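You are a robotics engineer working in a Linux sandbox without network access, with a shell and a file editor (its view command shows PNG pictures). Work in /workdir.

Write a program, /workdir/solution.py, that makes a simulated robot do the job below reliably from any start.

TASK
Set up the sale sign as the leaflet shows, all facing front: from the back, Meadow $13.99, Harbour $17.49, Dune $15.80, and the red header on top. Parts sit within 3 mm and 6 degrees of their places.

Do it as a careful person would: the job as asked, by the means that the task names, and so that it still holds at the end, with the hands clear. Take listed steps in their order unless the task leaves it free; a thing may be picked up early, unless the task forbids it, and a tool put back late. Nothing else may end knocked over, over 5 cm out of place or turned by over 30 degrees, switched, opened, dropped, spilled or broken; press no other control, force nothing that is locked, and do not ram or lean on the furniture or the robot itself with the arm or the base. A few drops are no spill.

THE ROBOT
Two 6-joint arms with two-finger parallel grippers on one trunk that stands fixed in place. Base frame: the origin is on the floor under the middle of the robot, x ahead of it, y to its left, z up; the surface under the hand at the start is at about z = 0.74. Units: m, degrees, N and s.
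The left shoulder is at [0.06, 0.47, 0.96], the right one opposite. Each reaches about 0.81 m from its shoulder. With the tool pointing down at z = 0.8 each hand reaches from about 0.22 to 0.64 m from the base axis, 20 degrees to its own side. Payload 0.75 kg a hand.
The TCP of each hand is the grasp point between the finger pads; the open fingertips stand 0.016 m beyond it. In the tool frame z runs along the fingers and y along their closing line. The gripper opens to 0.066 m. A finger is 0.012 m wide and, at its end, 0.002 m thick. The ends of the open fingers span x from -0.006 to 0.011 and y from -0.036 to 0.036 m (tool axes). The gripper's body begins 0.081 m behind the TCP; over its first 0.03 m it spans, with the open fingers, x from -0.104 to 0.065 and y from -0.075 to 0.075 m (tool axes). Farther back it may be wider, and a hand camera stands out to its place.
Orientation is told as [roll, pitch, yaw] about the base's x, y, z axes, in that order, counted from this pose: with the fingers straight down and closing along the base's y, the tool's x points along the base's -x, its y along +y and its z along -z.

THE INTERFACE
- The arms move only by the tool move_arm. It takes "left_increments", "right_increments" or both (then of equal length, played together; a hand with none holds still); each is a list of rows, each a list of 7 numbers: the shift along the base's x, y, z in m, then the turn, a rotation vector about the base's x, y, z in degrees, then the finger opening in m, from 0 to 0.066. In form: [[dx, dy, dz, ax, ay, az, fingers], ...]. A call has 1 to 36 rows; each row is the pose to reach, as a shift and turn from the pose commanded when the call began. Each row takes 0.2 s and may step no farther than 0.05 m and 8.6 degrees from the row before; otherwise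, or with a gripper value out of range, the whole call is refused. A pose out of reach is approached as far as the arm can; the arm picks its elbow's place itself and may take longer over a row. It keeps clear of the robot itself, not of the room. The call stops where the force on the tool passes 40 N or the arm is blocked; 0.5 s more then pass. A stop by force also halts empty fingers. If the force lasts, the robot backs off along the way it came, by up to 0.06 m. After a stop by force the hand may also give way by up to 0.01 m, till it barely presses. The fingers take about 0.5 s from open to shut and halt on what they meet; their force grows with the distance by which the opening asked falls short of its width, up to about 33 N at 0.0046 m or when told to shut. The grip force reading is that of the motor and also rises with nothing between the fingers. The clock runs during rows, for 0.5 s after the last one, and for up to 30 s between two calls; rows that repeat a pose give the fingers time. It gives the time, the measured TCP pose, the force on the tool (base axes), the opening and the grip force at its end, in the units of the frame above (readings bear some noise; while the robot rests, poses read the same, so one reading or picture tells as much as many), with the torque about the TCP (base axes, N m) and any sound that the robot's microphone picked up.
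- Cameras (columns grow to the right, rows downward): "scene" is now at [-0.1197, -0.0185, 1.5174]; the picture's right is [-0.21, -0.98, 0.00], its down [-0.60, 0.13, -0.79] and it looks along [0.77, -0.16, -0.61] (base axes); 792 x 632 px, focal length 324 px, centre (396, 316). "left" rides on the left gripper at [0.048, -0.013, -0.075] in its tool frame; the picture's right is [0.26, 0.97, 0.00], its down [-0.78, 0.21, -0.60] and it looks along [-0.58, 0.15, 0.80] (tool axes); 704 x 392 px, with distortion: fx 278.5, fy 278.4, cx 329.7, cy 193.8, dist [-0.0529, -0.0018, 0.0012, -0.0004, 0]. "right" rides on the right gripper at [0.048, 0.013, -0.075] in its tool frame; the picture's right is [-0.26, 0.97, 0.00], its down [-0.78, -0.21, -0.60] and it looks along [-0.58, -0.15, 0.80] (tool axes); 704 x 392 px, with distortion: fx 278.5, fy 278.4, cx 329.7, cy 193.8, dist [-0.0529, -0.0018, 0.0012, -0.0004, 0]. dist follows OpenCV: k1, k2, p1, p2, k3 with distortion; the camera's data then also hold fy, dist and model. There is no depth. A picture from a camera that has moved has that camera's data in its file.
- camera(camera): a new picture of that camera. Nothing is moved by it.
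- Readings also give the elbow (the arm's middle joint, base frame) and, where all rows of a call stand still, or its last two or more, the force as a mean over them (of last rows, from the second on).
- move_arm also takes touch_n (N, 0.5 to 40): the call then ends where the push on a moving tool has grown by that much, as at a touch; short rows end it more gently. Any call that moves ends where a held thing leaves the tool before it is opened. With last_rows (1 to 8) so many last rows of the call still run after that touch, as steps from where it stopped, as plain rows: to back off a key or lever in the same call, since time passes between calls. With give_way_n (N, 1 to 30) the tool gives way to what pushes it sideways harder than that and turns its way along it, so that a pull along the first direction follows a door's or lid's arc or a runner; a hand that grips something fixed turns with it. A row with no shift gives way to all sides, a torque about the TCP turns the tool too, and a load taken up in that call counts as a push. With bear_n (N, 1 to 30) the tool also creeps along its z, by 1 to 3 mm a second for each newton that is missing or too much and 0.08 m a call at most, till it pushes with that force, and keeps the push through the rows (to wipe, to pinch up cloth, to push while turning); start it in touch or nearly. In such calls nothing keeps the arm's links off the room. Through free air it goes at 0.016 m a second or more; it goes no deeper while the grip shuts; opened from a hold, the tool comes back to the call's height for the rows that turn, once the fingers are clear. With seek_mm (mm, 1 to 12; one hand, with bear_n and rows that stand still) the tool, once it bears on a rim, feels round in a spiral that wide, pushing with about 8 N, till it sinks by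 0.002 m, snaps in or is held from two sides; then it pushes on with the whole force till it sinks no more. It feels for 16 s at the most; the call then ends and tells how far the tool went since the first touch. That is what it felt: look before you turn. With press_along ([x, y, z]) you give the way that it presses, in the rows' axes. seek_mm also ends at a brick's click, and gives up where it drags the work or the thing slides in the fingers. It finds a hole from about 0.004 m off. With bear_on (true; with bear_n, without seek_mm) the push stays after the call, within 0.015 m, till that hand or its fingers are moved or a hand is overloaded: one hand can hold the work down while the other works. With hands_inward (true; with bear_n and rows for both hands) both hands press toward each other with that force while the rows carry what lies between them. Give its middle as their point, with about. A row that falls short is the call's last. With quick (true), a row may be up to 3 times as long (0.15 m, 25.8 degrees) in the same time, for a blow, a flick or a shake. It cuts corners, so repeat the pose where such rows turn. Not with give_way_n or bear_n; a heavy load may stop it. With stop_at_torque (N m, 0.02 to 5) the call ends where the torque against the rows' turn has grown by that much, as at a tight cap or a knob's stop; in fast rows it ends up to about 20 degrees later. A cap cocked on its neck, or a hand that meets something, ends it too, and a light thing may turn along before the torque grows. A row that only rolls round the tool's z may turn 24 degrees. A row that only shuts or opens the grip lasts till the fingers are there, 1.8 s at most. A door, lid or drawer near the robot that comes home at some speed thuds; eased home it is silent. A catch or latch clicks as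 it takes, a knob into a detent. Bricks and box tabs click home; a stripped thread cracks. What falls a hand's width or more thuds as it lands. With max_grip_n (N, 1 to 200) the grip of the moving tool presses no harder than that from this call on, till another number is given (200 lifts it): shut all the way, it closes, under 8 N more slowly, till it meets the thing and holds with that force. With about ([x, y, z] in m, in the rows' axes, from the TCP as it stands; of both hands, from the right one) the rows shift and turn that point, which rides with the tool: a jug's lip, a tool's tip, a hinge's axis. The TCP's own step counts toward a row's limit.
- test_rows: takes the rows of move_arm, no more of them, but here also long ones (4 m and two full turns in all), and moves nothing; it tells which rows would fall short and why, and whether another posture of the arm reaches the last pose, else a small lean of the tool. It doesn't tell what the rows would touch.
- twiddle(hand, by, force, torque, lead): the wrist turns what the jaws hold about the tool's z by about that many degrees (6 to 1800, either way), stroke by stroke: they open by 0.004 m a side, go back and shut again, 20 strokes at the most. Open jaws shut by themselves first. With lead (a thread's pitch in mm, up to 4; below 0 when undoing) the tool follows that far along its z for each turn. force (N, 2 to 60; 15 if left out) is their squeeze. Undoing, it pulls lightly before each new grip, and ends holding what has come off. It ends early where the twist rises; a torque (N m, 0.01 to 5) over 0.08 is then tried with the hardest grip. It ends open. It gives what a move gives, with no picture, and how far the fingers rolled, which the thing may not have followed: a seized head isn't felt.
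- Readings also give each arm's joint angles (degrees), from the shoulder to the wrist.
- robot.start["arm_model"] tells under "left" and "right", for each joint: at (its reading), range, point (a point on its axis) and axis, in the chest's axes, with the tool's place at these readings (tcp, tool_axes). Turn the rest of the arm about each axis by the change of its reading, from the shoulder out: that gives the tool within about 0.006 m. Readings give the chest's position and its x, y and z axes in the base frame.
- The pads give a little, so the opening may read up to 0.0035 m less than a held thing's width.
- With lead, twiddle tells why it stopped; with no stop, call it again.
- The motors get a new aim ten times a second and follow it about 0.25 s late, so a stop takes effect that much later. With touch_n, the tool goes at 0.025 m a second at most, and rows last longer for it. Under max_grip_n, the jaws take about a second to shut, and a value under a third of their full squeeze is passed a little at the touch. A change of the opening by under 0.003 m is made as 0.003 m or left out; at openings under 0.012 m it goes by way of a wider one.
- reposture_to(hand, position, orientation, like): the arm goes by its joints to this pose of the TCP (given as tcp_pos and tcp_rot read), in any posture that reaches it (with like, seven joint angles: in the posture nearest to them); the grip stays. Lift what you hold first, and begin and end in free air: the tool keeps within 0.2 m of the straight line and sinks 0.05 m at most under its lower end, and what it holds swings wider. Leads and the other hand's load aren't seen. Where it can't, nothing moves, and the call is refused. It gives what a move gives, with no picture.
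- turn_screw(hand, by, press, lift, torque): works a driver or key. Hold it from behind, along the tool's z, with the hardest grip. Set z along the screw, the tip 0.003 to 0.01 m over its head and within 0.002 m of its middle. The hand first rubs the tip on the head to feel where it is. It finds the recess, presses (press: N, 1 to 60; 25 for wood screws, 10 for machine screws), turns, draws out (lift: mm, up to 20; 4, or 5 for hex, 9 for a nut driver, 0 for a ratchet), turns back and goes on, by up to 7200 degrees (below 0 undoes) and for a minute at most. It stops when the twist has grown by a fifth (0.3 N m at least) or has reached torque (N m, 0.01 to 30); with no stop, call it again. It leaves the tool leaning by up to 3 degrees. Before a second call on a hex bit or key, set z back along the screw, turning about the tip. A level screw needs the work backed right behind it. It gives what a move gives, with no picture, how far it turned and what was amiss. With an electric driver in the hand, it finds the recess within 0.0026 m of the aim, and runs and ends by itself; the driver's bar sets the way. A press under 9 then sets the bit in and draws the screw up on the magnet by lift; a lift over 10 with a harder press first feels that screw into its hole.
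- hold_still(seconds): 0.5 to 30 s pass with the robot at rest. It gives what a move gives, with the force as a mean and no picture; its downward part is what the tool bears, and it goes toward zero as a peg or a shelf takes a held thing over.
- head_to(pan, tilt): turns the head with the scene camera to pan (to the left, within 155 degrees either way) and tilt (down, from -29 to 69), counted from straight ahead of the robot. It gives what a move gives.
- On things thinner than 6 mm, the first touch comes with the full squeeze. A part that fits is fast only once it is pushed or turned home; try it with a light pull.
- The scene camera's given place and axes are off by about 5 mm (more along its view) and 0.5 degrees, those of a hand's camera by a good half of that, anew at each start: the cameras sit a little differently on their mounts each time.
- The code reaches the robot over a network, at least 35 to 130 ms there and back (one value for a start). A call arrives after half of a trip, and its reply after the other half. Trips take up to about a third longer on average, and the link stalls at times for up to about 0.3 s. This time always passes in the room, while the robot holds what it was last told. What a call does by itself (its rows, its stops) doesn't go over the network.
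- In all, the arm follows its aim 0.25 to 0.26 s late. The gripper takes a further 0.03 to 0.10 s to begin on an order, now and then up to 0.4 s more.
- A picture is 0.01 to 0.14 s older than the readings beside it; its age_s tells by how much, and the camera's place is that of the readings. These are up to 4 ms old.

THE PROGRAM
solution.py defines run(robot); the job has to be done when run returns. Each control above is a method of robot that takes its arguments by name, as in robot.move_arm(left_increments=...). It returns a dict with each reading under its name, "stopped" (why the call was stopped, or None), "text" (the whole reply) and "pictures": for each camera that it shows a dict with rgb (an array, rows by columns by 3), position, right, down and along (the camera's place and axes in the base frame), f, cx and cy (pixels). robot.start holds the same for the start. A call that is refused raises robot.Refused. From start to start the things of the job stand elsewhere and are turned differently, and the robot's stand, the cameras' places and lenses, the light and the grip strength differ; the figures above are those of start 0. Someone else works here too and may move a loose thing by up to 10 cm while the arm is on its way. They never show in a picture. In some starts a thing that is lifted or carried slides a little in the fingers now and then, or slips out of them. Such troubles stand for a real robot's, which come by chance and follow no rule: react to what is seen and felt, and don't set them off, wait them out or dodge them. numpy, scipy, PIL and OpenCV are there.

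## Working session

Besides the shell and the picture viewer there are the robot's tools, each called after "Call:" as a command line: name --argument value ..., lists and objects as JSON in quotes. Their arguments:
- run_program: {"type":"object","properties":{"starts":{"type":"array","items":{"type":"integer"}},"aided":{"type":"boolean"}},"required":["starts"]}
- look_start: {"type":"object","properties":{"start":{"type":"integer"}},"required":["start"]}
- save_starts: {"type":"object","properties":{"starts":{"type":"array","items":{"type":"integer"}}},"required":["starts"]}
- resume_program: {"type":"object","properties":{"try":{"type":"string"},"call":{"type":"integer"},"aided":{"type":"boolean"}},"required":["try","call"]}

Start 0 reads:
time_s: 0.0
left_tcp_pos: [0.3317, 0.1232, 1.0123]
left_tcp_rot: [0.5, 0.5, 0.1]
left_force: [-0.5, 0.4, 0.6]
left_moment: [0.01, -0.01, 0.02]
left_finger_gap: 0.0659
left_grasp_force: 0.0
left_joint angles: [51.9, 16.8, 0.0, 76.7, 0.2, 87.2, 51.9]
left_elbow: [0.1491, 0.3569, 1.2301]
right_tcp_pos: [0.3529, -0.2243, 0.9999]
right_tcp_rot: [-0.4, 0.4, 0.1]
right_force: [0.5, 0.5, -0.5]
right_moment: [-0.01, 0.05, -0.02]
right_finger_gap: 0.0659
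right_grasp_force: 0.1
right_joint angles: [40.0, 5.7, 0.0, 94.5, 0.0, 80.4, 39.8]
right_elbow: [0.128, -0.413, 1.2531]
chest position: [-0.0001, -0.0, 0.96]
chest axes: [[1.0, 0.0004, 0.0], [-0.0004, 1.0, 0.0], [0.0, 0.0, 1.0]]
head pan, tilt: [-12.0, 37.8]
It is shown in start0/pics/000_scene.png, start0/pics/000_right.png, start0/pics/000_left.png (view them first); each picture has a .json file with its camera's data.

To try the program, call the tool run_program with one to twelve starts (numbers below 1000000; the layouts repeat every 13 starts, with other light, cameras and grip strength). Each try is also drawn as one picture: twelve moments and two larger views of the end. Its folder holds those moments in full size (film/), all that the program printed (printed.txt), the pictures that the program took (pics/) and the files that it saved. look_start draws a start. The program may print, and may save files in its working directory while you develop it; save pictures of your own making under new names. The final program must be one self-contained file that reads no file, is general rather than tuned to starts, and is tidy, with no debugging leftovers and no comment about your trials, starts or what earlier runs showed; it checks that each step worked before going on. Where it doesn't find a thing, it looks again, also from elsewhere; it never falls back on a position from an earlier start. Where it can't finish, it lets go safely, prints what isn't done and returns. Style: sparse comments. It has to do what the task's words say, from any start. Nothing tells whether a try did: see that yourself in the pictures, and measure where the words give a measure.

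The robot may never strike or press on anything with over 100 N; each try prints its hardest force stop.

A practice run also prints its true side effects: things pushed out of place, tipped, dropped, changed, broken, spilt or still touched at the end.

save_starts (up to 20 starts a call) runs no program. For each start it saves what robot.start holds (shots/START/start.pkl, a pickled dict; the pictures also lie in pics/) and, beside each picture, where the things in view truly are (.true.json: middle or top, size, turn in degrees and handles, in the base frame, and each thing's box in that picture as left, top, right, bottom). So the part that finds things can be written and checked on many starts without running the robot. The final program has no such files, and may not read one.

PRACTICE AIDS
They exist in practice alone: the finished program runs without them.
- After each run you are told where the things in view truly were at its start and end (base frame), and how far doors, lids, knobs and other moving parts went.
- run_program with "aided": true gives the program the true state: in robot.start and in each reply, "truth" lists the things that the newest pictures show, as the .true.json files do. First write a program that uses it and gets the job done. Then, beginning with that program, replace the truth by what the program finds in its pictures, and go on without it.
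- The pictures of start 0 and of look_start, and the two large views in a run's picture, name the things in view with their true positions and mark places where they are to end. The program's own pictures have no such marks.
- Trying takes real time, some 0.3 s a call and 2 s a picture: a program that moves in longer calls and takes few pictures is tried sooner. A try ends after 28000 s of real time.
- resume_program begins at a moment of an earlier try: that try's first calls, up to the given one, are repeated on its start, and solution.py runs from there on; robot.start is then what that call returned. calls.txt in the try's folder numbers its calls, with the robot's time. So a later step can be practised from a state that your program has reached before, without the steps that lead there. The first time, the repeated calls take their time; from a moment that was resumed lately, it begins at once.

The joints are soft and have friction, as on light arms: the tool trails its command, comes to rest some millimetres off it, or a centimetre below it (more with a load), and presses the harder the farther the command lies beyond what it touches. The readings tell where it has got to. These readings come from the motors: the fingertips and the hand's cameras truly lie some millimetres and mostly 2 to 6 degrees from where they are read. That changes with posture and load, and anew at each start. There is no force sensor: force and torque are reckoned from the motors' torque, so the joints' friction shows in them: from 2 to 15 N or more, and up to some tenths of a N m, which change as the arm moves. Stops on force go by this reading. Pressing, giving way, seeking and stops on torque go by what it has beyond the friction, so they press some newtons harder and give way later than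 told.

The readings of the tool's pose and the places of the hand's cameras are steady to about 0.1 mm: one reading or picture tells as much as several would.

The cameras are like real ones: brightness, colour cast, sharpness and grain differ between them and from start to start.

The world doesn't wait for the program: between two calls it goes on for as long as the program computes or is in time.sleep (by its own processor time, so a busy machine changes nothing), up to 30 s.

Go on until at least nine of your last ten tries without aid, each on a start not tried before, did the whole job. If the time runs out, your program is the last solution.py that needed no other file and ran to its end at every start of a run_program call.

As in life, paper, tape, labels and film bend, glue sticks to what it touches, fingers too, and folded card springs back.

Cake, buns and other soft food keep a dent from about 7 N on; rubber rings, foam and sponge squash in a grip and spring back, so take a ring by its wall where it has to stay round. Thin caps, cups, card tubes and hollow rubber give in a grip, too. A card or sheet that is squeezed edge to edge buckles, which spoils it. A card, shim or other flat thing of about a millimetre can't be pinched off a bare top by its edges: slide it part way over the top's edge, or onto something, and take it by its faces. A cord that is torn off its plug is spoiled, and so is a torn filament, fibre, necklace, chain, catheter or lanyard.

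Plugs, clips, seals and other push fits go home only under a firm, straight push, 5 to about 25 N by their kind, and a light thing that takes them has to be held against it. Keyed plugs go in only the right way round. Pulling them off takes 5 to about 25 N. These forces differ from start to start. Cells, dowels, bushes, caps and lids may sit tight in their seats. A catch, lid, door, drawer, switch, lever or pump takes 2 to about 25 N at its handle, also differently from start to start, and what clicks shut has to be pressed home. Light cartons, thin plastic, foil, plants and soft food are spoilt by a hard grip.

```bash
cd /workdir; ls -laR . | head -50; cat start0/pics/*.json; nproc; free -g; python3 -c "import cv2, scipy, numpy, sys; print(cv2.__version__, scipy.__version__, numpy.__version__, sys.version)"
```

```text
.:
total 16
drwxr-xr-x  4 agent agent 4096 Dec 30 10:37 .
drwxr-xr-x 22 root  root  4096 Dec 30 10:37 ..
drwxr-xr-x  2 agent agent 4096 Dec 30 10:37 pics
drwxr-xr-x  3 agent agent 4096 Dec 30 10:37 start0

./pics:
total 8
drwxr-xr-x 2 agent agent 4096 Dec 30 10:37 .
drwxr-xr-x 4 agent agent 4096 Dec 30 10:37 ..

./start0:
total 12
drwxr-xr-x 3 agent agent 4096 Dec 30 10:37 .
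drwxr-xr-x 4 agent agent 4096 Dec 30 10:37 ..
drwxr-xr-x 2 agent agent 4096 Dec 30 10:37 pics

./start0/pics:
total 1520
drwxr-xr-x 2 agent agent   4096 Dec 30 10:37 .
drwxr-xr-x 3 agent agent   4096 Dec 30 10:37 ..
-rw-r--r-- 1 agent agent    278 Jan  1  1970 000_left.json
-rw-r--r-- 1 agent agent 401788 Jan  1  1970 000_left.png
-rw-r--r-- 1 agent agent    278 Jan  1  1970 000_right.json
-rw-r--r-- 1 agent agent 354629 Jan  1  1970 000_right.png
-rw-r--r-- 1 agent agent    201 Jan  1  1970 000_scene.json
-rw-r--r-- 1 agent agent 773006 Jan  1  1970 000_scene.png
{"position": [0.2833, 0.1114, 1.0869], "right": [-0.2568, 0.9664, 0.0097], "down": [0.7808, 0.2015, 0.5914], "along": [0.5695, 0.1595, -0.8064], "f": 278.5, "cx": 329.7, "cy": 193.8, "fy": 278.4, "dist": [-0.0529, -0.0018, 0.0012, -0.0004, 0], "model": "radial", "age_s": 0.045}{"position": [0.3051, -0.2114, 1.0749], "right": [0.2543, 0.9671, -0.0086], "down": [0.7806, -0.2, 0.5923], "along": [0.5711, -0.1573, -0.8057], "f": 278.5, "cx": 329.7, "cy": 193.8, "fy": 278.4, "dist": [-0.0529, -0.0018, 0.0012, -0.0004, 0], "model": "radial", "age_s": 0.038}{"position": [-0.1197, -0.0185, 1.5174], "right": [-0.2068, -0.9784, 0.0], "down": [-0.5995, 0.1267, -0.7903], "along": [0.7732, -0.1635, -0.6128], "f": 324.0, "cx": 396.0, "cy": 316.0, "age_s": 0.038}2
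               total        used        free      shared  buff/cache   available
Mem:               3           0           3           0           0           3
Swap:              0           0           0
4.12.0 1.16.1 2.3.5 3.13.15 (main, Aug  5 2026, 12:25:43) [GCC 15.3.0]
```

View /workdir/start0/pics/000_scene.png

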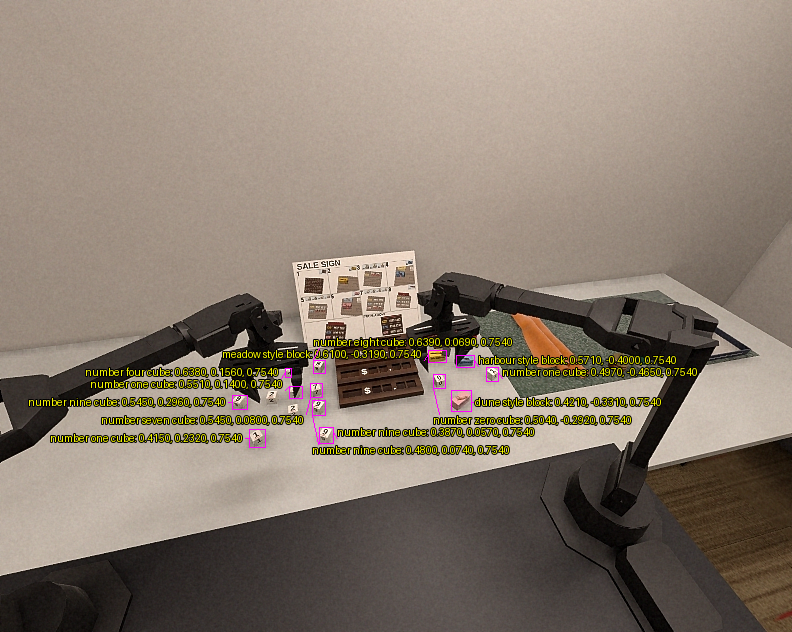

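View /workdir/start0/pics/000_right.png

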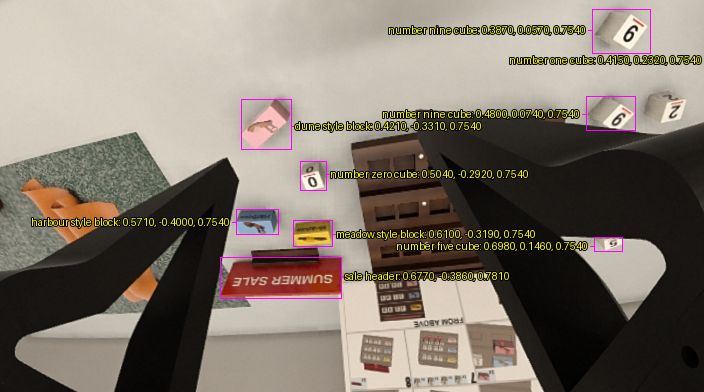

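View /workdir/start0/pics/000_left.png

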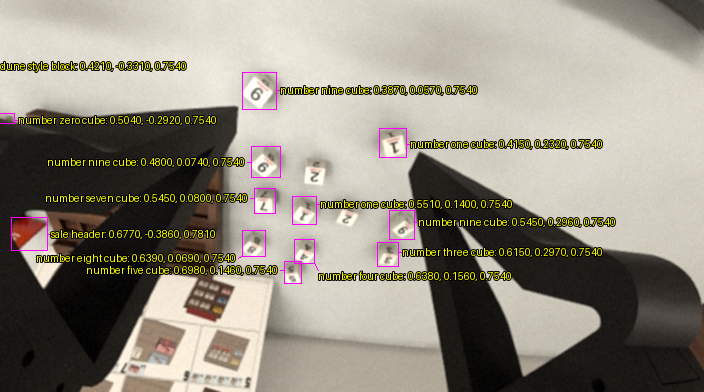

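Call:
save_starts --starts '[0,1,2,3,4,5,6,7,8,9,10,11,12]'

```text
shots/0: start.pkl, pics/000_scene.true.json, pics/000_right.true.json, pics/000_left.true.json
shots/1: start.pkl, pics/000_scene.true.json, pics/000_right.true.json, pics/000_left.true.json
shots/2: start.pkl, pics/000_scene.true.json, pics/000_right.true.json, pics/000_left.true.json
shots/3: start.pkl, pics/000_scene.true.json, pics/000_right.true.json, pics/000_left.true.json
shots/4: start.pkl, pics/000_scene.true.json, pics/000_right.true.json, pics/000_left.true.json
shots/5: start.pkl, pics/000_scene.true.json, pics/000_right.true.json, pics/000_left.true.json
shots/6: start.pkl, pics/000_scene.true.json, pics/000_right.true.json, pics/000_left.true.json
shots/7: start.pkl, pics/000_scene.true.json, pics/000_right.true.json, pics/000_left.true.json
shots/8: start.pkl, pics/000_scene.true.json, pics/000_right.true.json, pics/000_left.true.json
shots/9: start.pkl, pics/000_scene.true.json, pics/000_right.true.json, pics/000_left.true.json
shots/10: start.pkl, pics/000_scene.true.json, pics/000_right.true.json, pics/000_left.true.json
shots/11: start.pkl, pics/000_scene.true.json, pics/000_right.true.json, pics/000_left.true.json
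shots/12: start.pkl, pics/000_scene.true.json, pics/000_right.true.json, pics/000_left.true.json
```

```bash
cd /workdir; ls -R shots/0; cat shots/0/pics/000_scene.true.json; echo; python3 -c "
import pickle
s=pickle.load(open('shots/0/start.pkl','rb'))
for k,v in s.items():
    if k=='pictures':
        for c,p in v.items(): print(c,{a:(b if a!='rgb' else b.shape) for a,b in p.items()})
    else: print(k,v)
"
```

```text
shots/0:
pics
start.pkl

shots/0/pics:
000_left.json
000_left.png
000_left.true.json
000_right.json
000_right.png
000_right.true.json
000_scene.json
000_scene.png
000_scene.true.json
{"time_s": 0.0, "things": [{"name": "dune style block", "centre": [0.421, -0.331, 0.754], "size": [0.056, 0.026, 0.028], "yaw": -61.0, "tilt": 0, "foot_top_z": [0.74, 0.768], "box": [451, 390, 471, 411]}, {"name": "harbour style block", "centre": [0.571, -0.4, 0.754], "size": [0.056, 0.026, 0.028], "yaw": -98.0, "tilt": 0, "foot_top_z": [0.74, 0.768], "box": [456, 355, 474, 367]}, {"name": "meadow style block", "centre": [0.61, -0.319, 0.754], "size": [0.056, 0.026, 0.028], "yaw": -92.0, "tilt": 0, "foot_top_z": [0.74, 0.768], "box": [428, 350, 446, 362]}, {"name": "number one cube", "centre": [0.551, 0.14, 0.754], "size": [0.026, 0.026, 0.028], "yaw": -109.0, "tilt": 0, "foot_top_z": [0.74, 0.768], "box": [289, 386, 302, 398]}, {"name": "number five cube", "centre": [0.698, 0.146, 0.754], "size": [0.026, 0.026, 0.028], "yaw": -67.0, "tilt": 0, "foot_top_z": [0.74, 0.768]}, {"name": "number eight cube", "centre": [0.639, 0.069, 0.754], "size": [0.026, 0.026, 0.028], "yaw": -117.0, "tilt": 0, "foot_top_z": [0.74, 0.768], "box": [313, 360, 325, 373]}, {"name": "number zero cube", "centre": [0.504, -0.292, 0.754], "size": [0.026, 0.026, 0.028], "yaw": -84.0, "tilt": 0, "foot_top_z":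 [0.74, 0.768], "box": [433, 374, 445, 388]}, {"name": "number one cube", "centre": [0.497, -0.465, 0.754], "size": [0.026, 0.026, 0.028], "yaw": -65.0, "tilt": 0, "foot_top_z": [0.74, 0.768], "box": [486, 367, 498, 381]}, {"name": "number seven cube", "centre": [0.545, 0.08, 0.754], "size": [0.026, 0.026, 0.028], "yaw": -82.0, "tilt": 0, "foot_top_z": [0.74, 0.768], "box": [310, 383, 322, 397]}, {"name": "number four cube", "centre": [0.638, 0.156, 0.754], "size": [0.026, 0.026, 0.028], "yaw": -106.0, "tilt": 0, "foot_top_z": [0.74, 0.768], "box": [285, 368, 291, 377]}, {"name": "number nine cube", "centre": [0.387, 0.057, 0.754], "size": [0.026, 0.026, 0.028], "yaw": -120.0, "tilt": 0, "foot_top_z": [0.74, 0.768], "box": [319, 427, 333, 443]}, {"name": "number one cube", "centre": [0.415, 0.232, 0.754], "size": [0.026, 0.026, 0.028], "yaw": -61.0, "tilt": 0, "foot_top_z": [0.74, 0.768], "box": [249, 429, 265, 447]}, {"name": "number three cube", "centre": [0.615, 0.297, 0.754], "size": [0.026, 0.026, 0.028], "yaw": -89.0, "tilt": 0, "foot_top_z": [0.74, 0.768]}, {"name": "number nine cube", "centre": [0.48, 0.074, 0.754], "size": [0.026, 0.026, 0.028], "yaw": -124.0, "tilt": 0, "foot_top_z": [0.74, 0.768], "box": [312, 400, 325, 415]}, {"name": "number nine cube", "centre": [0.545, 0.296, 0.754], "size": [0.026, 0.026, 0.028], "yaw": -120.0, "tilt": 0, "foot_top_z": [0.74, 0.768], "box": [232, 395, 247, 409]}, {"name": "sale header", "centre": [0.677, -0.386, 0.781], "size": [0.2, 0.006, 0.07], "yaw": -95.0, "tilt": 0, "foot_top_z": [0.746, 0.816]}]}
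stopped None
text time_s: 0.0
left_tcp_pos: [0.3317, 0.1232, 1.0123]
left_tcp_rot: [0.5, 0.5, 0.1]
left_force: [-0.5, 0.4, 0.6]
left_moment: [0.01, -0.01, 0.02]
left_finger_gap: 0.0659
left_grasp_force: 0.0
left_joint angles: [51.9, 16.8, 0.0, 76.7, 0.2, 87.2, 51.9]
left_elbow: [0.1491, 0.3569, 1.2301]
right_tcp_pos: [0.3529, -0.2243, 0.9999]
right_tcp_rot: [-0.4, 0.4, 0.1]
right_force: [0.5, 0.5, -0.5]
right_moment: [-0.01, 0.05, -0.02]
right_finger_gap: 0.0659
right_grasp_force: 0.1
right_joint angles: [40.0, 5.7, 0.0, 94.5, 0.0, 80.4, 39.8]
right_elbow: [0.128, -0.413, 1.2531]
chest position: [-0.0001, -0.0, 0.96]
chest axes: [[1.0, 0.0004, 0.0], [-0.0004, 1.0, 0.0], [0.0, 0.0, 1.0]]
head pan, tilt: [-12.0, 37.8]
time_s 0.0
left_tcp_pos [0.3317, 0.1232, 1.0123]
left_tcp_rot [0.5, 0.5, 0.1]
left_force [-0.5, 0.4, 0.6]
left_moment [0.01, -0.01, 0.02]
left_finger_gap 0.0659
left_grasp_force 0.0
left_joint angles [51.9, 16.8, 0.0, 76.7, 0.2, 87.2, 51.9]
left_elbow [0.1491, 0.3569, 1.2301]
right_tcp_pos [0.3529, -0.2243, 0.9999]
right_tcp_rot [-0.4, 0.4, 0.1]
right_force [0.5, 0.5, -0.5]
right_moment [-0.01, 0.05, -0.02]
right_finger_gap 0.0659
right_grasp_force 0.1
right_joint angles [40.0, 5.7, 0.0, 94.5, 0.0, 80.4, 39.8]
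right_elbow [0.128, -0.413, 1.2531]
chest position [-0.0001, -0.0, 0.96]
chest axes [[1.0, 0.0004, 0.0], [-0.0004, 1.0, 0.0], [0.0, 0.0, 1.0]]
head pan, tilt [-12.0, 37.8]
scene {'position': array([-0.1197, -0.0185,  1.5174]), 'right': array([-0.2068, -0.9784,  0.    ]), 'down': array([-0.5995,  0.1267, -0.7903]), 'along': array([ 0.7732, -0.1635, -0.6128]), 'f': 324.0, 'cx': 396.0, 'cy': 316.0, 'age_s': 0.038, 'rgb': (632, 792, 3)}
right {'position': array([ 0.3051, -0.2114,  1.0749]), 'right': array([ 0.2543,  0.9671, -0.0086]), 'down': array([ 0.7806, -0.2   ,  0.5923]), 'along': array([ 0.5711, -0.1573, -0.8057]), 'f': 278.5, 'cx': 329.7, 'cy': 193.8, 'fy': 278.4, 'dist': array([-0.0529, -0.0018,  0.0012, -0.0004,  0.    ]), 'model': 'radial', 'age_s': 0.038, 'rgb': (392, 704, 3)}
left {'position': array([0.2833, 0.1114, 1.0869]), 'right': array([-0.2568,  0.9664,  0.0097]), 'down': array([0.7808, 0.2015, 0.5914]), 'along': array([ 0.5695,  0.1595, -0.8064]), 'f': 278.5, 'cx': 329.7, 'cy': 193.8, 'fy': 278.4, 'dist': array([-0.0529, -0.0018,  0.0012, -0.0004,  0.    ]), 'model': 'radial', 'age_s': 0.045, 'rgb': (392, 704, 3)}
arm_model {'left': {'at': [51.87, 16.78, 0.0, 76.68, 0.15, 87.24, 51.87], 'range': [[-175.0, 175.0], [-104.0, 70.0], [0.0, 0.0], [2.0, 178.0], [-175.0, 175.0], [-105.0, 126.0], [-175.0, 175.0]], 'point': [[0.06, 0.47, -0.0481], [0.06, 0.47, 0.0], [0.06, 0.47, 0.0], [0.1487, 0.357, 0.27], [0.272, 0.2, 0.258], [0.3336, 0.1215, 0.2519], [0.3326, 0.1223, 0.1472]], 'axis': [[0.0, 0.0, -1.0], [0.7866, 0.6174, 0.0], [0.0, 0.0, 0.0], [0.7866, 0.6174, 0.0], [-0.6163, 0.7852, 0.0603], [0.7865, 0.6176, -0.0027], [0.0096, -0.0079, 0.9999]], 'slides': [False, False, False, False, False, False, False], 'tcp': [0.3317, 0.123, 0.0522], 'tool_axes': [[-1.0, -0.0009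, 0.0088], [-0.0009, 1.0, 0.0079], [-0.0088, 0.0079, -0.9999]]}, 'right': {'at': [39.97, 5.68, 0.0, 94.48, 0.0, 80.45, 39.84], 'range': [[-175.0, 175.0], [-104.0, 70.0], [0.0, 0.0], [2.0, 178.0], [-175.0, 175.0], [-105.0, 126.0], [-175.0, 175.0]], 'point': [[0.06, -0.47, -0.048], [0.06, -0.47, 0.0], [0.06, -0.47, 0.0], [0.1282, -0.4129, 0.2926], [0.2791, -0.2864, 0.2573], [0.3545, -0.2232, 0.2397], [0.3536, -0.2239, 0.1349]], 'axis': [[0.0, 0.0, 1.0], [-0.6423, 0.7664, 0.0], [0.0, 0.0, 0.0], [-0.6423, 0.7664, 0.0], [0.7544, 0.6323, -0.1765], [-0.6423, 0.7664, 0.0], [-0.0082, -0.0069, -0.9999]], 'slides': [False, False, False, False, False, False, False], 'tcp': [0.3529, -0.2245, 0.0399], 'tool_axes': [[-1.0, -0.0013, 0.0074], [-0.0014, 1.0, -0.0069], [-0.0074, -0.0069, -0.9999]]}}
```

```bash
cd /workdir; mkdir -p v; python3 -c "
import json,glob
for s in range(13):
    seen={}
    for c in ['scene','left','right']:
        for t in json.load(open(f'shots/{s}/pics/000_{c}.true.json'))['things']:
            seen[(t['name'],tuple(t['centre']))]=t
    print('START',s,len(seen))
    for k,t in sorted(seen.items()): print('  ',t['name'],t['centre'],t['yaw'],t['tilt'],t['size'] if 'cube' not in t['name'] and 'block' not in t['name'] else '', {a:b for a,b in t.items() if a not in ('name','centre','yaw','tilt','size','box','foot_top_z')} or '')
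" | head -120
python3 -c "
import cv2,numpy as np
ims=[]
for s in range(12):
    im=cv2.imread(f'shots/{s}/pics/000_scene.png')[220:480,180:620]
    ims.append(im)
cv2.imwrite('v/a.png',np.vstack([np.hstack(ims[i*3:i*3+3]) for i in range(4)]))
im=cv2.imread('shots/0/pics/000_scene.png')[240:460,220:520]
cv2.imwrite('v/b.png',cv2.resize(im,None,fx=4,fy=4,interpolation=cv2.INTER_CUBIC))
"
```

```text
START 0 16
   dune style block [0.421, -0.331, 0.754] -61.0 0  
   harbour style block [0.571, -0.4, 0.754] -98.0 0  
   meadow style block [0.61, -0.319, 0.754] -92.0 0  
   number eight cube [0.639, 0.069, 0.754] -117.0 0  
   number five cube [0.698, 0.146, 0.754] -67.0 0  
   number four cube [0.638, 0.156, 0.754] -106.0 0  
   number nine cube [0.387, 0.057, 0.754] -120.0 0  
   number nine cube [0.48, 0.074, 0.754] -124.0 0  
   number nine cube [0.545, 0.296, 0.754] -120.0 0  
   number one cube [0.415, 0.232, 0.754] -61.0 0  
   number one cube [0.497, -0.465, 0.754] -65.0 0  
   number one cube [0.551, 0.14, 0.754] -109.0 0  
   number seven cube [0.545, 0.08, 0.754] -82.0 0  
   number three cube [0.615, 0.297, 0.754] -89.0 0  
   number zero cube [0.504, -0.292, 0.754] -84.0 0  
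   sale header [0.677, -0.386, 0.781] -95.0 0 [0.2, 0.006, 0.07] 
START 1 16
   dune style block [0.434, -0.341, 0.754] -97.0 0  
   harbour style block [0.577, -0.417, 0.754] -101.0 0  
   meadow style block [0.597, -0.342, 0.754] -91.0 0  
   number eight cube [0.609, 0.051, 0.754] -92.0 0  
   number five cube [0.675, 0.096, 0.754] -70.0 0  
   number four cube [0.562, 0.144, 0.754] -96.0 0  
   number nine cube [0.425, 0.177, 0.754] -62.0 0  
   number nine cube [0.426, 0.025, 0.754] -125.0 0  
   number nine cube [0.664, 0.307, 0.754] -97.0 0  
   number one cube [0.353, -0.384, 0.754] -104.0 0  
   number one cube [0.444, 0.267, 0.754] -126.0 0  
   number one cube [0.659, 0.16, 0.754] -103.0 0  
   number seven cube [0.415, -0.033, 0.754] -97.0 0  
   number three cube [0.601, 0.254, 0.754] -126.0 0  
   number zero cube [0.545, -0.273, 0.754] -66.0 0  
   sale header [0.696, -0.377, 0.781] -58.0 0 [0.2, 0.006, 0.07] 
START 2 16
   dune style block [0.377, -0.023, 0.754] -65.0 0  
   harbour style block [0.579, -0.249, 0.754] -81.0 0  
   meadow style block [0.594, -0.107, 0.754] -79.0 0  
   number eight cube [0.613, 0.266, 0.754] -75.0 0  
   number five cube [0.659, 0.404, 0.754] -86.0 0  
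   number four cube [0.664, 0.306, 0.754] -91.0 0  
   number nine cube [0.427, 0.389, 0.754] -85.0 0  
   number nine cube [0.451, 0.256, 0.754] -74.0 0  
   number nine cube [0.475, 0.453, 0.754] -105.0 0  
   number one cube [0.379, -0.095, 0.754] -115.0 0  
   number one cube [0.526, 0.357, 0.754] -95.0 0  
   number one cube [0.558, 0.518, 0.754] -100.0 0  
   number seven cube [0.547, 0.311, 0.754] -102.0 0  
   number three cube [0.719, 0.385, 0.754] -92.0 0  
   number zero cube [0.519, -0.117, 0.754] -61.0 0  
   sale header [0.667, -0.182, 0.781] -97.0 0 [0.2, 0.006, 0.07] 
START 3 16
   dune style block [0.483, -0.293, 0.754] -124.0 0  
   harbour style block [0.542, -0.42, 0.754] -72.0 0  
   meadow style block [0.608, -0.289, 0.754] -92.0 0  
   number eight cube [0.69, 0.093, 0.754] -46.0 0  
   number five cube [0.665, 0.224, 0.754] -66.0 0  
   number four cube [0.533, 0.104, 0.754] -84.0 0  
   number nine cube [0.417, 0.157, 0.754] -83.0 0  
   number nine cube [0.534, 0.05, 0.754] -97.0 0  
   number nine cube [0.593, 0.162, 0.754] -100.0 0  
   number one cube [0.394, -0.354, 0.754] -71.0 0  
   number one cube [0.408, 0.255, 0.754] -118.0 0  
   number one cube [0.418, 0.045, 0.754] -70.0 0  
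   number seven cube [0.604, 0.069, 0.754] -103.0 0  
   number three cube [0.599, 0.313, 0.754] -107.0 0  
   number zero cube [0.418, -0.288, 0.754] -86.0 0  
   sale header [0.675, -0.393, 0.781] -97.0 0 [0.2, 0.006, 0.07] 
START 4 16
   dune style block [0.349, -0.208, 0.754] -67.0 0  
   harbour style block [0.563, -0.459, 0.754] -86.0 0  
   meadow style block [0.608, -0.313, 0.754] -83.0 0  
   number eight cube [0.662, 0.096, 0.754] -70.0 0  
   number five cube [0.659, 0.153, 0.754] -98.0 0  
   number four cube [0.565, 0.054, 0.754] -108.0 0  
   number nine cube [0.405, 0.12, 0.754] -120.0 0  
   number nine cube [0.487, 0.086, 0.754] -82.0 0  
   number nine cube [0.638, 0.307, 0.754] -74.0 0  
   number one cube [0.37, 0.172, 0.754] -110.0 0  
   number one cube [0.385, -0.361, 0.754] -122.0 0  
   number one cube [0.411, 0.021, 0.754] -131.0 0  
   number seven cube [0.545, 0.123, 0.754] -100.0 0  
   number three cube [0.479, 0.287, 0.754] -59.0 0  
   number zero cube [0.533, -0.274, 0.754] -82.0 0  
   sale header [0.676, -0.39, 0.781] -101.0 0 [0.2, 0.006, 0.07] 
START 5 16
   dune style block [0.391, -0.204, 0.754] -81.0 0  
   harbour style block [0.428, -0.404, 0.754] -93.0 0  
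   meadow style block [0.597, -0.337, 0.754] -76.0 0  
   number eight cube [0.632, 0.053, 0.754] -70.0 0  
   number five cube [0.729, 0.188, 0.754] -56.0 0  
   number four cube [0.56, 0.139, 0.754] -134.0 0  
   number nine cube [0.452, 0.211, 0.754] -85.0 0  
   number nine cube [0.54, 0.298, 0.754] -57.0 0  
   number nine cube [0.613, 0.139, 0.754] -107.0 0  
   number one cube [0.423, 0.093, 0.754] -126.0 0  
   number one cube [0.424, 0.15, 0.754] -65.0 0  
   number one cube [0.521, -0.384, 0.754] -93.0 0  
   number seven cube [0.537, 0.08, 0.754] -57.0 0  
   number three cube [0.608, 0.235, 0.754] -108.0 0  
   number zero cube [0.444, -0.312, 0.754] -120.0 0  
   sale header [0.674, -0.381, 0.781] -91.0 0 [0.2, 0.006, 0.07] 
START 6 16
   dune style block [0.42, -0.261, 0.754] -78.0 0  
   harbour style block [0.491, -0.322, 0.754] -105.0 0  
   meadow style block [0.589, -0.314, 0.754] -95.0 0  
   number eight cube [0.652, 0.072, 0.754] -95.0 0  
   number five cube [0.699, 0.128, 0.754] -66.0 0  
   number four cube [0.544, 0.118, 0.754] -78.0 0  
   number nine cube [0.374, 0.087, 0.754] -85.0 0  
   number nine cube [0.439, 0.008, 0.754] -89.0 0  
   number nine cube [0.497, 0.187, 0.754] -92.0 0  
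   number one cube [0.399, 0.141, 0.754] -51.0 0  
   number one cube [0.432, 0.082, 0.754] -105.0 0  
   number one cube [0.523, -0.454, 0.754] -129.0 0  
   number seven cube [0.607, 0.084, 0.754] -99.0 0  
   number three cube [0.682, 0.184, 0.754] -119.0 0  
   number zero cube [0.545, -0.344, 0.754] -96.0 0  
   sale header [0.677, -0.392, 0.781] -89.0 0 [0.2, 0.006, 0.07] 
START 7 16Exception ignored on flushing sys.stdout:
BrokenPipeError: [Errno 32] Broken pipe
```

View /workdir/v/a.png

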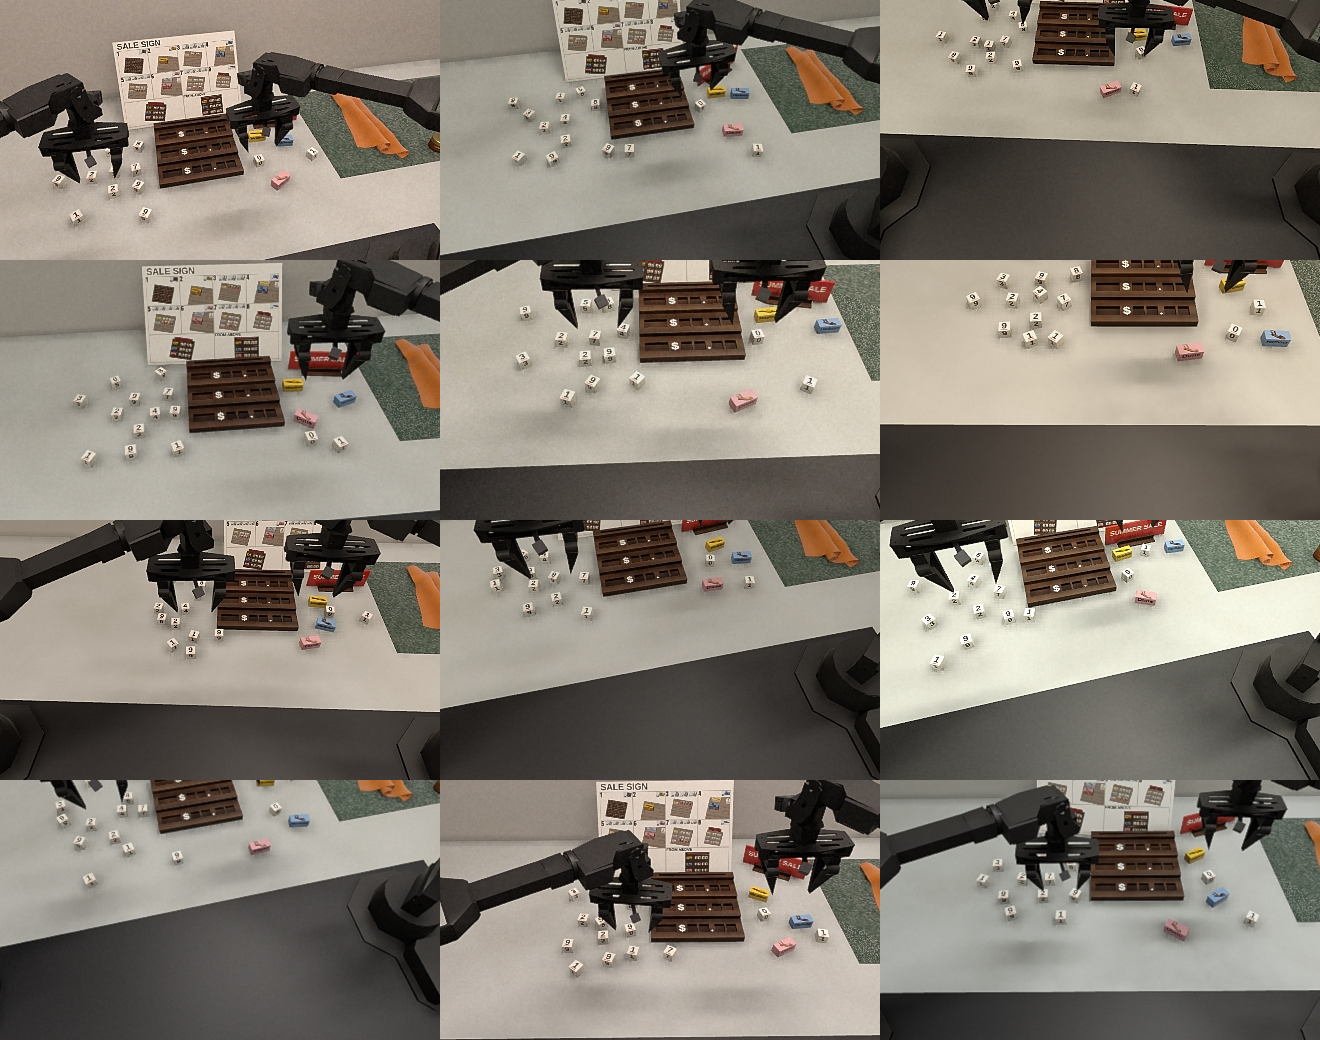

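View /workdir/v/b.png

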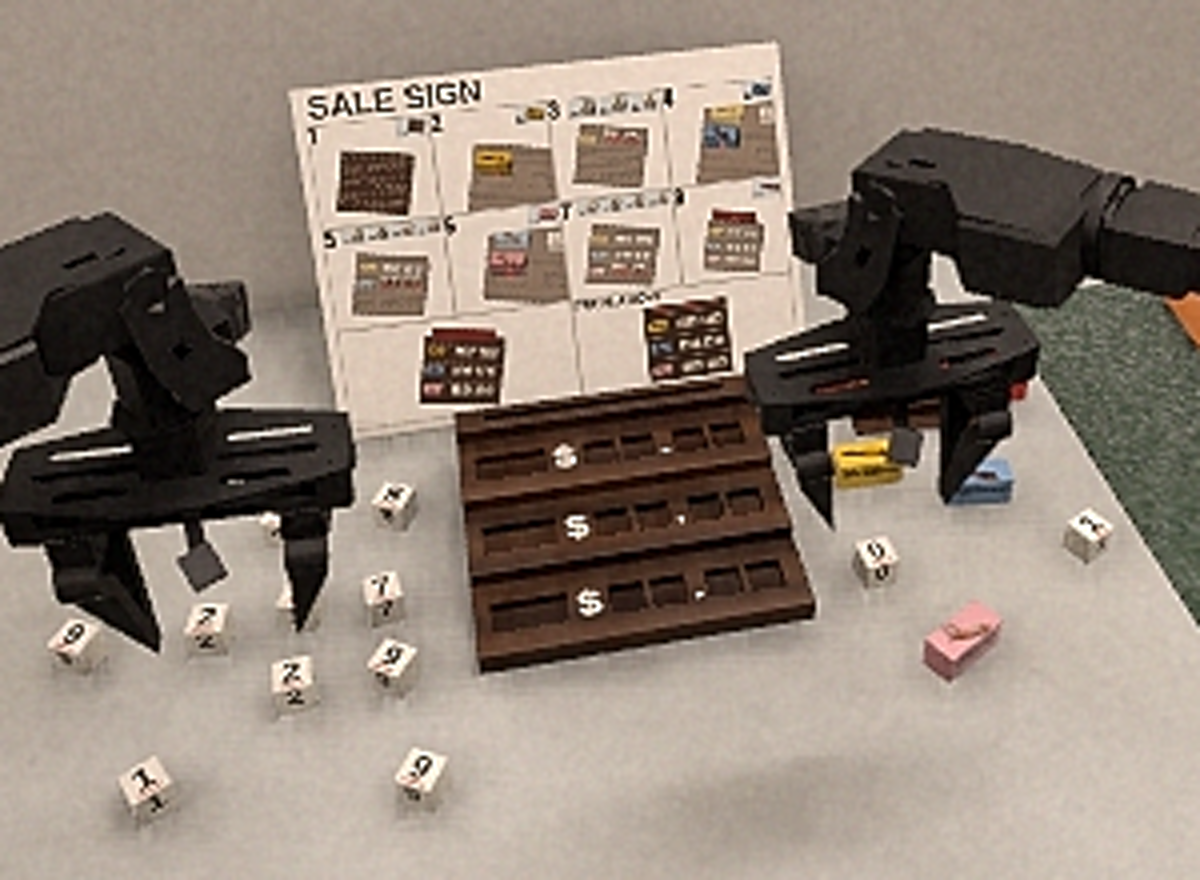

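```bash
cd /workdir; python3 -c "
import json,glob
for s in range(7,13):
    seen={}
    for c in ['scene','left','right']:
        for t in json.load(open(f'shots/{s}/pics/000_{c}.true.json'))['things']:
            seen[(t['name'],tuple(t['centre']))]=t
    print('START',s,len(seen), '; '.join(f\"{t['name'].replace('number ','').replace(' cube','').replace(' style block','')} {t['centre'][0]},{t['centre'][1]},{t['yaw']:.0f}\" for k,t in sorted(seen.items())))
import pickle
for s in range(13):
    d=pickle.load(open(f'shots/{s}/start.pkl','rb'))
    p=d['pictures']
    print(s,d['left_tcp_pos'],d['right_tcp_pos'],d['head pan, tilt'],d['chest position'],p['scene']['f'],p['scene']['rgb'].shape,p['scene']['position'],p['left']['f'],p['left']['cx'],p['left']['cy'],p['left']['rgb'].shape,p['right']['f'], p['left']['dist'], d['arm_model']['left']['point'][1])
"
```

```text
START 7 16 dune 0.443,-0.303,-92; harbour 0.529,-0.423,-98; meadow 0.602,-0.361,-77; eight 0.67,0.094,-76; five 0.674,0.238,-51; four 0.654,0.172,-96; nine 0.459,0.219,-83; nine 0.562,0.145,-118; nine 0.594,0.213,-87; one 0.413,0.063,-109; one 0.428,-0.409,-103; one 0.565,0.312,-80; seven 0.543,0.059,-103; three 0.617,0.308,-80; zero 0.536,-0.324,-105; sale header 0.701,-0.373,-84
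START 8 16 dune 0.419,-0.303,-115; harbour 0.594,-0.456,-93; meadow 0.601,-0.29,-81; eight 0.633,0.089,-64; five 0.684,0.133,-120; four 0.594,0.151,-122; nine 0.391,0.176,-82; nine 0.443,0.067,-82; nine 0.613,0.314,-109; one 0.347,0.244,-117; one 0.436,0.013,-109; one 0.597,-0.364,-124; seven 0.536,0.084,-113; three 0.477,0.269,-55; zero 0.511,-0.28,-66; sale header 0.663,-0.351,-87
START 9 16 dune 0.357,-0.251,-86; harbour 0.421,-0.391,-99; meadow 0.603,-0.345,-100; eight 0.622,0.09,-95; five 0.727,0.206,-79; four 0.574,0.113,-95; nine 0.37,-0.021,-85; nine 0.482,0.237,-117; nine 0.574,0.285,-63; one 0.35,0.214,-71; one 0.427,0.106,-76; one 0.61,-0.437,-63; seven 0.561,0.051,-94; three 0.632,0.291,-78; zero 0.478,-0.337,-73; sale header 0.672,-0.37,-94
START 10 16 dune 0.444,-0.331,-64; harbour 0.53,-0.403,-85; meadow 0.641,-0.31,-115; eight 0.603,0.071,-108; five 0.532,0.154,-56; four 0.656,0.178,-77; nine 0.408,0.121,-107; nine 0.454,0.231,-93; nine 0.505,0.072,-74; one 0.383,0.199,-126; one 0.428,0.061,-103; one 0.48,-0.443,-101; seven 0.427,-0.034,-119; three 0.644,0.247,-53; zero 0.558,-0.305,-73; sale header 0.76,-0.383,-117
START 11 16 dune 0.371,-0.199,-124; harbour 0.472,-0.324,-57; meadow 0.633,-0.293,-62; eight 0.597,0.069,-101; five 0.657,0.095,-87; four 0.633,0.154,-98; nine 0.424,0.22,-71; nine 0.478,0.246,-83; nine 0.481,0.056,-116; one 0.402,-0.393,-126; one 0.41,0.09,-89; one 0.535,0.314,-110; seven 0.541,0.129,-86; three 0.595,0.283,-84; zero 0.545,-0.315,-67; sale header 0.77,-0.363,-71
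START 12 16 dune 0.394,-0.198,-84; harbour 0.589,-0.406,-101; meadow 0.642,-0.3,-80; eight 0.676,0.103,-70; five 0.598,0.214,-83; four 0.618,0.065,-78; nine 0.438,0.074,-90; nine 0.473,0.21,-80; nine 0.494,0.078,-107; one 0.478,-0.395,-87; one 0.488,0.285,-57; one 0.558,0.149,-93; seven 0.57,0.054,-83; three 0.599,0.279,-109; zero 0.411,-0.292,-80; sale header 0.706,-0.353,-85
0 [0.3317, 0.1232, 1.0123] [0.3529, -0.2243, 0.9999] [-12.0, 37.8] [-0.0001, -0.0, 0.96] 324.0 (632, 792, 3) [-0.1197 -0.0185  1.5174] 278.5 329.7 193.8 (392, 704, 3) 278.5 [-0.0529 -0.0018  0.0012 -0.0004  0.    ] [0.06, 0.47, 0.0]
1 [0.3553, 0.6792, 0.9881] [0.3692, -0.1959, 1.0154] [-10.0, 45.0] [-0.0, 0.0001, 0.9601] 326.2 (632, 792, 3) [-0.1245 -0.0145  1.5066] 278.5 329.7 193.8 (392, 704, 3) 278.5 [-0.0529 -0.0018  0.0012 -0.0004  0.    ] [0.06, 0.47, 0.0]
2 [0.3024, 0.1852, 1.0929] [0.3481, -0.0603, 0.9641] [1.8, 56.7] [0.0, 0.0001, 0.9601] 310.4 (632, 792, 3) [-0.1348  0.0022  1.4906] 278.5 329.7 193.8 (392, 704, 3) 278.5 [-0.0529 -0.0018  0.0012 -0.0004  0.    ] [0.06, 0.47, 0.0]
3 [0.3636, 0.6701, 1.0328] [0.3407, -0.2433, 1.0627] [-4.7, 40.6] [-0.0001, 0.0, 0.9598] 367.6 (632, 792, 3) [-0.12   -0.0072  1.513 ] 278.5 329.7 193.8 (392, 704, 3) 278.5 [-0.0529 -0.0018  0.0012 -0.0004  0.    ] [0.06, 0.47, 0.0]
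4 [0.3462, 0.074, 1.0162] [0.3103, -0.1709, 1.0605] [-1.9, 50.4] [0.0, 0.0, 0.9601] 406.2 (632, 792, 3) [-0.1282 -0.0027  1.4988] 278.5 329.7 193.8 (392, 704, 3) 278.5 [-0.0529 -0.0018  0.0012 -0.0004  0.    ] [0.06, 0.47, 0.0]
5 [0.3601, 0.6762, 1.0539] [0.3727, -0.1892, 0.9883] [0.4, 55.3] [-0.0001, -0.0, 0.9599] 405.6 (632, 792, 3) [-1.3320e-01  6.0000e-04  1.4924e+00] 278.5 329.7 193.8 (392, 704, 3) 278.5 [-0.0529 -0.0018  0.0012 -0.0004  0.    ] [0.06, 0.47, 0.0]
6 [0.2844, 0.0586, 1.058] [0.3039, -0.1832, 1.0873] [1.6, 48.8] [0.0, -0.0001, 0.96] 311.1 (632, 792, 3) [-0.1266  0.0021  1.5011] 278.5 329.7 193.8 (392, 704, 3) 278.5 [-0.0529 -0.0018  0.0012 -0.0004  0.    ] [0.06, 0.47, 0.0]
7 [0.2778, 0.084, 1.0883] [0.4231, -0.2641, 1.0152] [-12.0, 55.4] [-0.0, -0.0002, 0.96] 330.8 (632, 792, 3) [-0.1349 -0.0153  1.4921] 278.5 329.7 193.8 (392, 704, 3) 278.5 [-0.0529 -0.0018  0.0012 -0.0004  0.    ] [0.06, 0.47, 0.0]
8 [0.2796, 0.0781, 1.0825] [0.4169, -0.2503, 1.024] [-14.2, 53.5] [0.0001, 0.0001, 0.96] 344.1 (632, 792, 3) [-0.1335 -0.0186  1.4947] 278.5 329.7 193.8 (392, 704, 3) 278.5 [-0.0529 -0.0018  0.0012 -0.0004  0.    ] [0.06, 0.47, 0.0]
9 [0.3378, 0.1068, 1.0477] [0.3385, -0.2454, 1.0339] [-12.6, 59.1] [0.0, -0.0001, 0.9599] 323.3 (632, 792, 3) [-0.1392 -0.0151  1.4876] 278.5 329.7 193.8 (392, 704, 3) 278.5 [-0.0529 -0.0018  0.0012 -0.0004  0.    ] [0.06, 0.47, 0.0]
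10 [0.349, 0.056, 0.9642] [0.3422, -0.2412, 1.0706] [0.3, 41.4] [0.0001, 0.0001, 0.9599] 355.7 (632, 792, 3) [-1.2020e-01  4.0000e-04  1.5119e+00] 278.5 329.7 193.8 (392, 704, 3) 278.5 [-0.0529 -0.0018  0.0012 -0.0004  0.    ] [0.06, 0.47, 0.0]
11 [0.3458, 0.0732, 0.9645] [0.4042, -0.2642, 1.0186] [-0.5, 47.6] [0.0, 0.0001, 0.96] 356.4 (632, 792, 3) [-1.2540e-01 -8.0000e-04  1.5028e+00] 278.5 329.7 193.8 (392, 704, 3) 278.5 [-0.0529 -0.0018  0.0012 -0.0004  0.    ] [0.06, 0.47, 0.0]
12 [0.3358, 0.1129, 1.006] [0.323, -0.1464, 1.0421] [-16.1, 57.0] [-0.0, 0.0001, 0.96] 322.8 (632, 792, 3) [-0.1378 -0.0199  1.4902] 278.5 329.7 193.8 (392, 704, 3) 278.5 [-0.0529 -0.0018  0.0012 -0.0004  0.    ] [0.06, 0.47, 0.0]
```

Call:
look_start --start 3

```text
time_s: 0.0
left_tcp_pos: [0.3636, 0.6701, 1.0328]
left_tcp_rot: [-1.1, 1.8, 0.1]
left_force: [1.2, 0.1, -0.1]
left_moment: [-0.04, 0.01, 0.01]
left_finger_gap: 0.0659
left_grasp_force: 0.1
left_joint angles: [-33.3, 2.4, 0.0, 92.3, 0.0, 87.4, -33.2]
left_elbow: [0.12, 0.5101, 1.2571]
right_tcp_pos: [0.3407, -0.2433, 1.0627]
right_tcp_rot: [-0.4, 0.4, 0.0]
right_force: [-0.6, 0.6, -0.2]
right_moment: [0.03, -0.02, 0.04]
right_finger_gap: 0.0659
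right_grasp_force: 0.1
right_joint angles: [39.0, 0.7, 0.0, 88.7, 0.0, 91.2, 38.9]
right_elbow: [0.1089, -0.43, 1.2589]
chest position: [-0.0001, 0.0, 0.9598]
chest axes: [[1.0, 0.0004, 0.0], [-0.0004, 1.0, 0.0], [0.0, 0.0, 1.0]]
head pan, tilt: [-4.7, 40.6]
pictures: runs/002_start3/pics/000_scene.png, runs/002_start3/pics/000_right.png, runs/002_start3/pics/000_left.png
```

View /workdir/runs/002_start3/pics/000_scene.png

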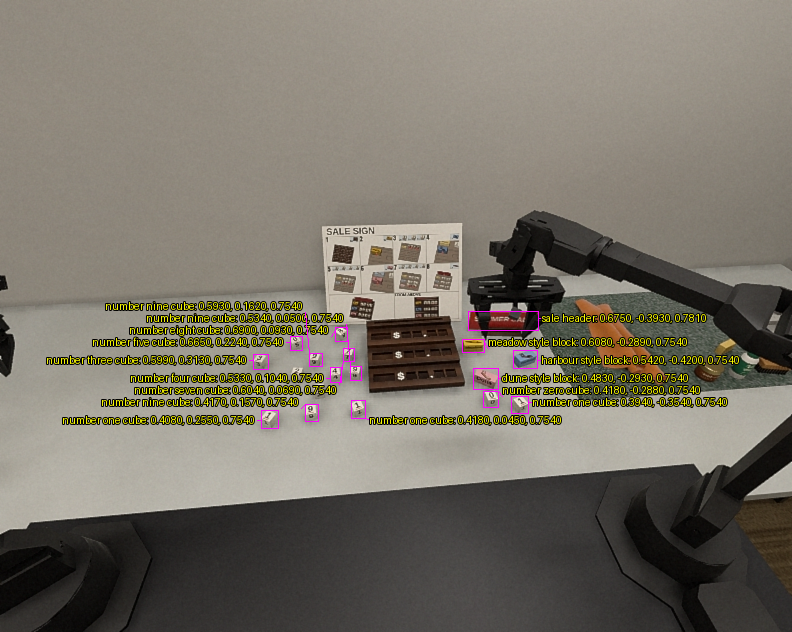

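```bash
cd /workdir; ls runs runs/*; python3 -c "
import cv2,numpy as np
ims=[]
for s in range(6):
    ims.append(np.hstack([cv2.imread(f'shots/{s+6}/pics/000_{c}.png') for c in ['left','right']]))
cv2.imwrite('v/a.png',np.vstack(ims[:3]))
"
```

```text
runs:
002_start3

runs/002_start3:
pics
```

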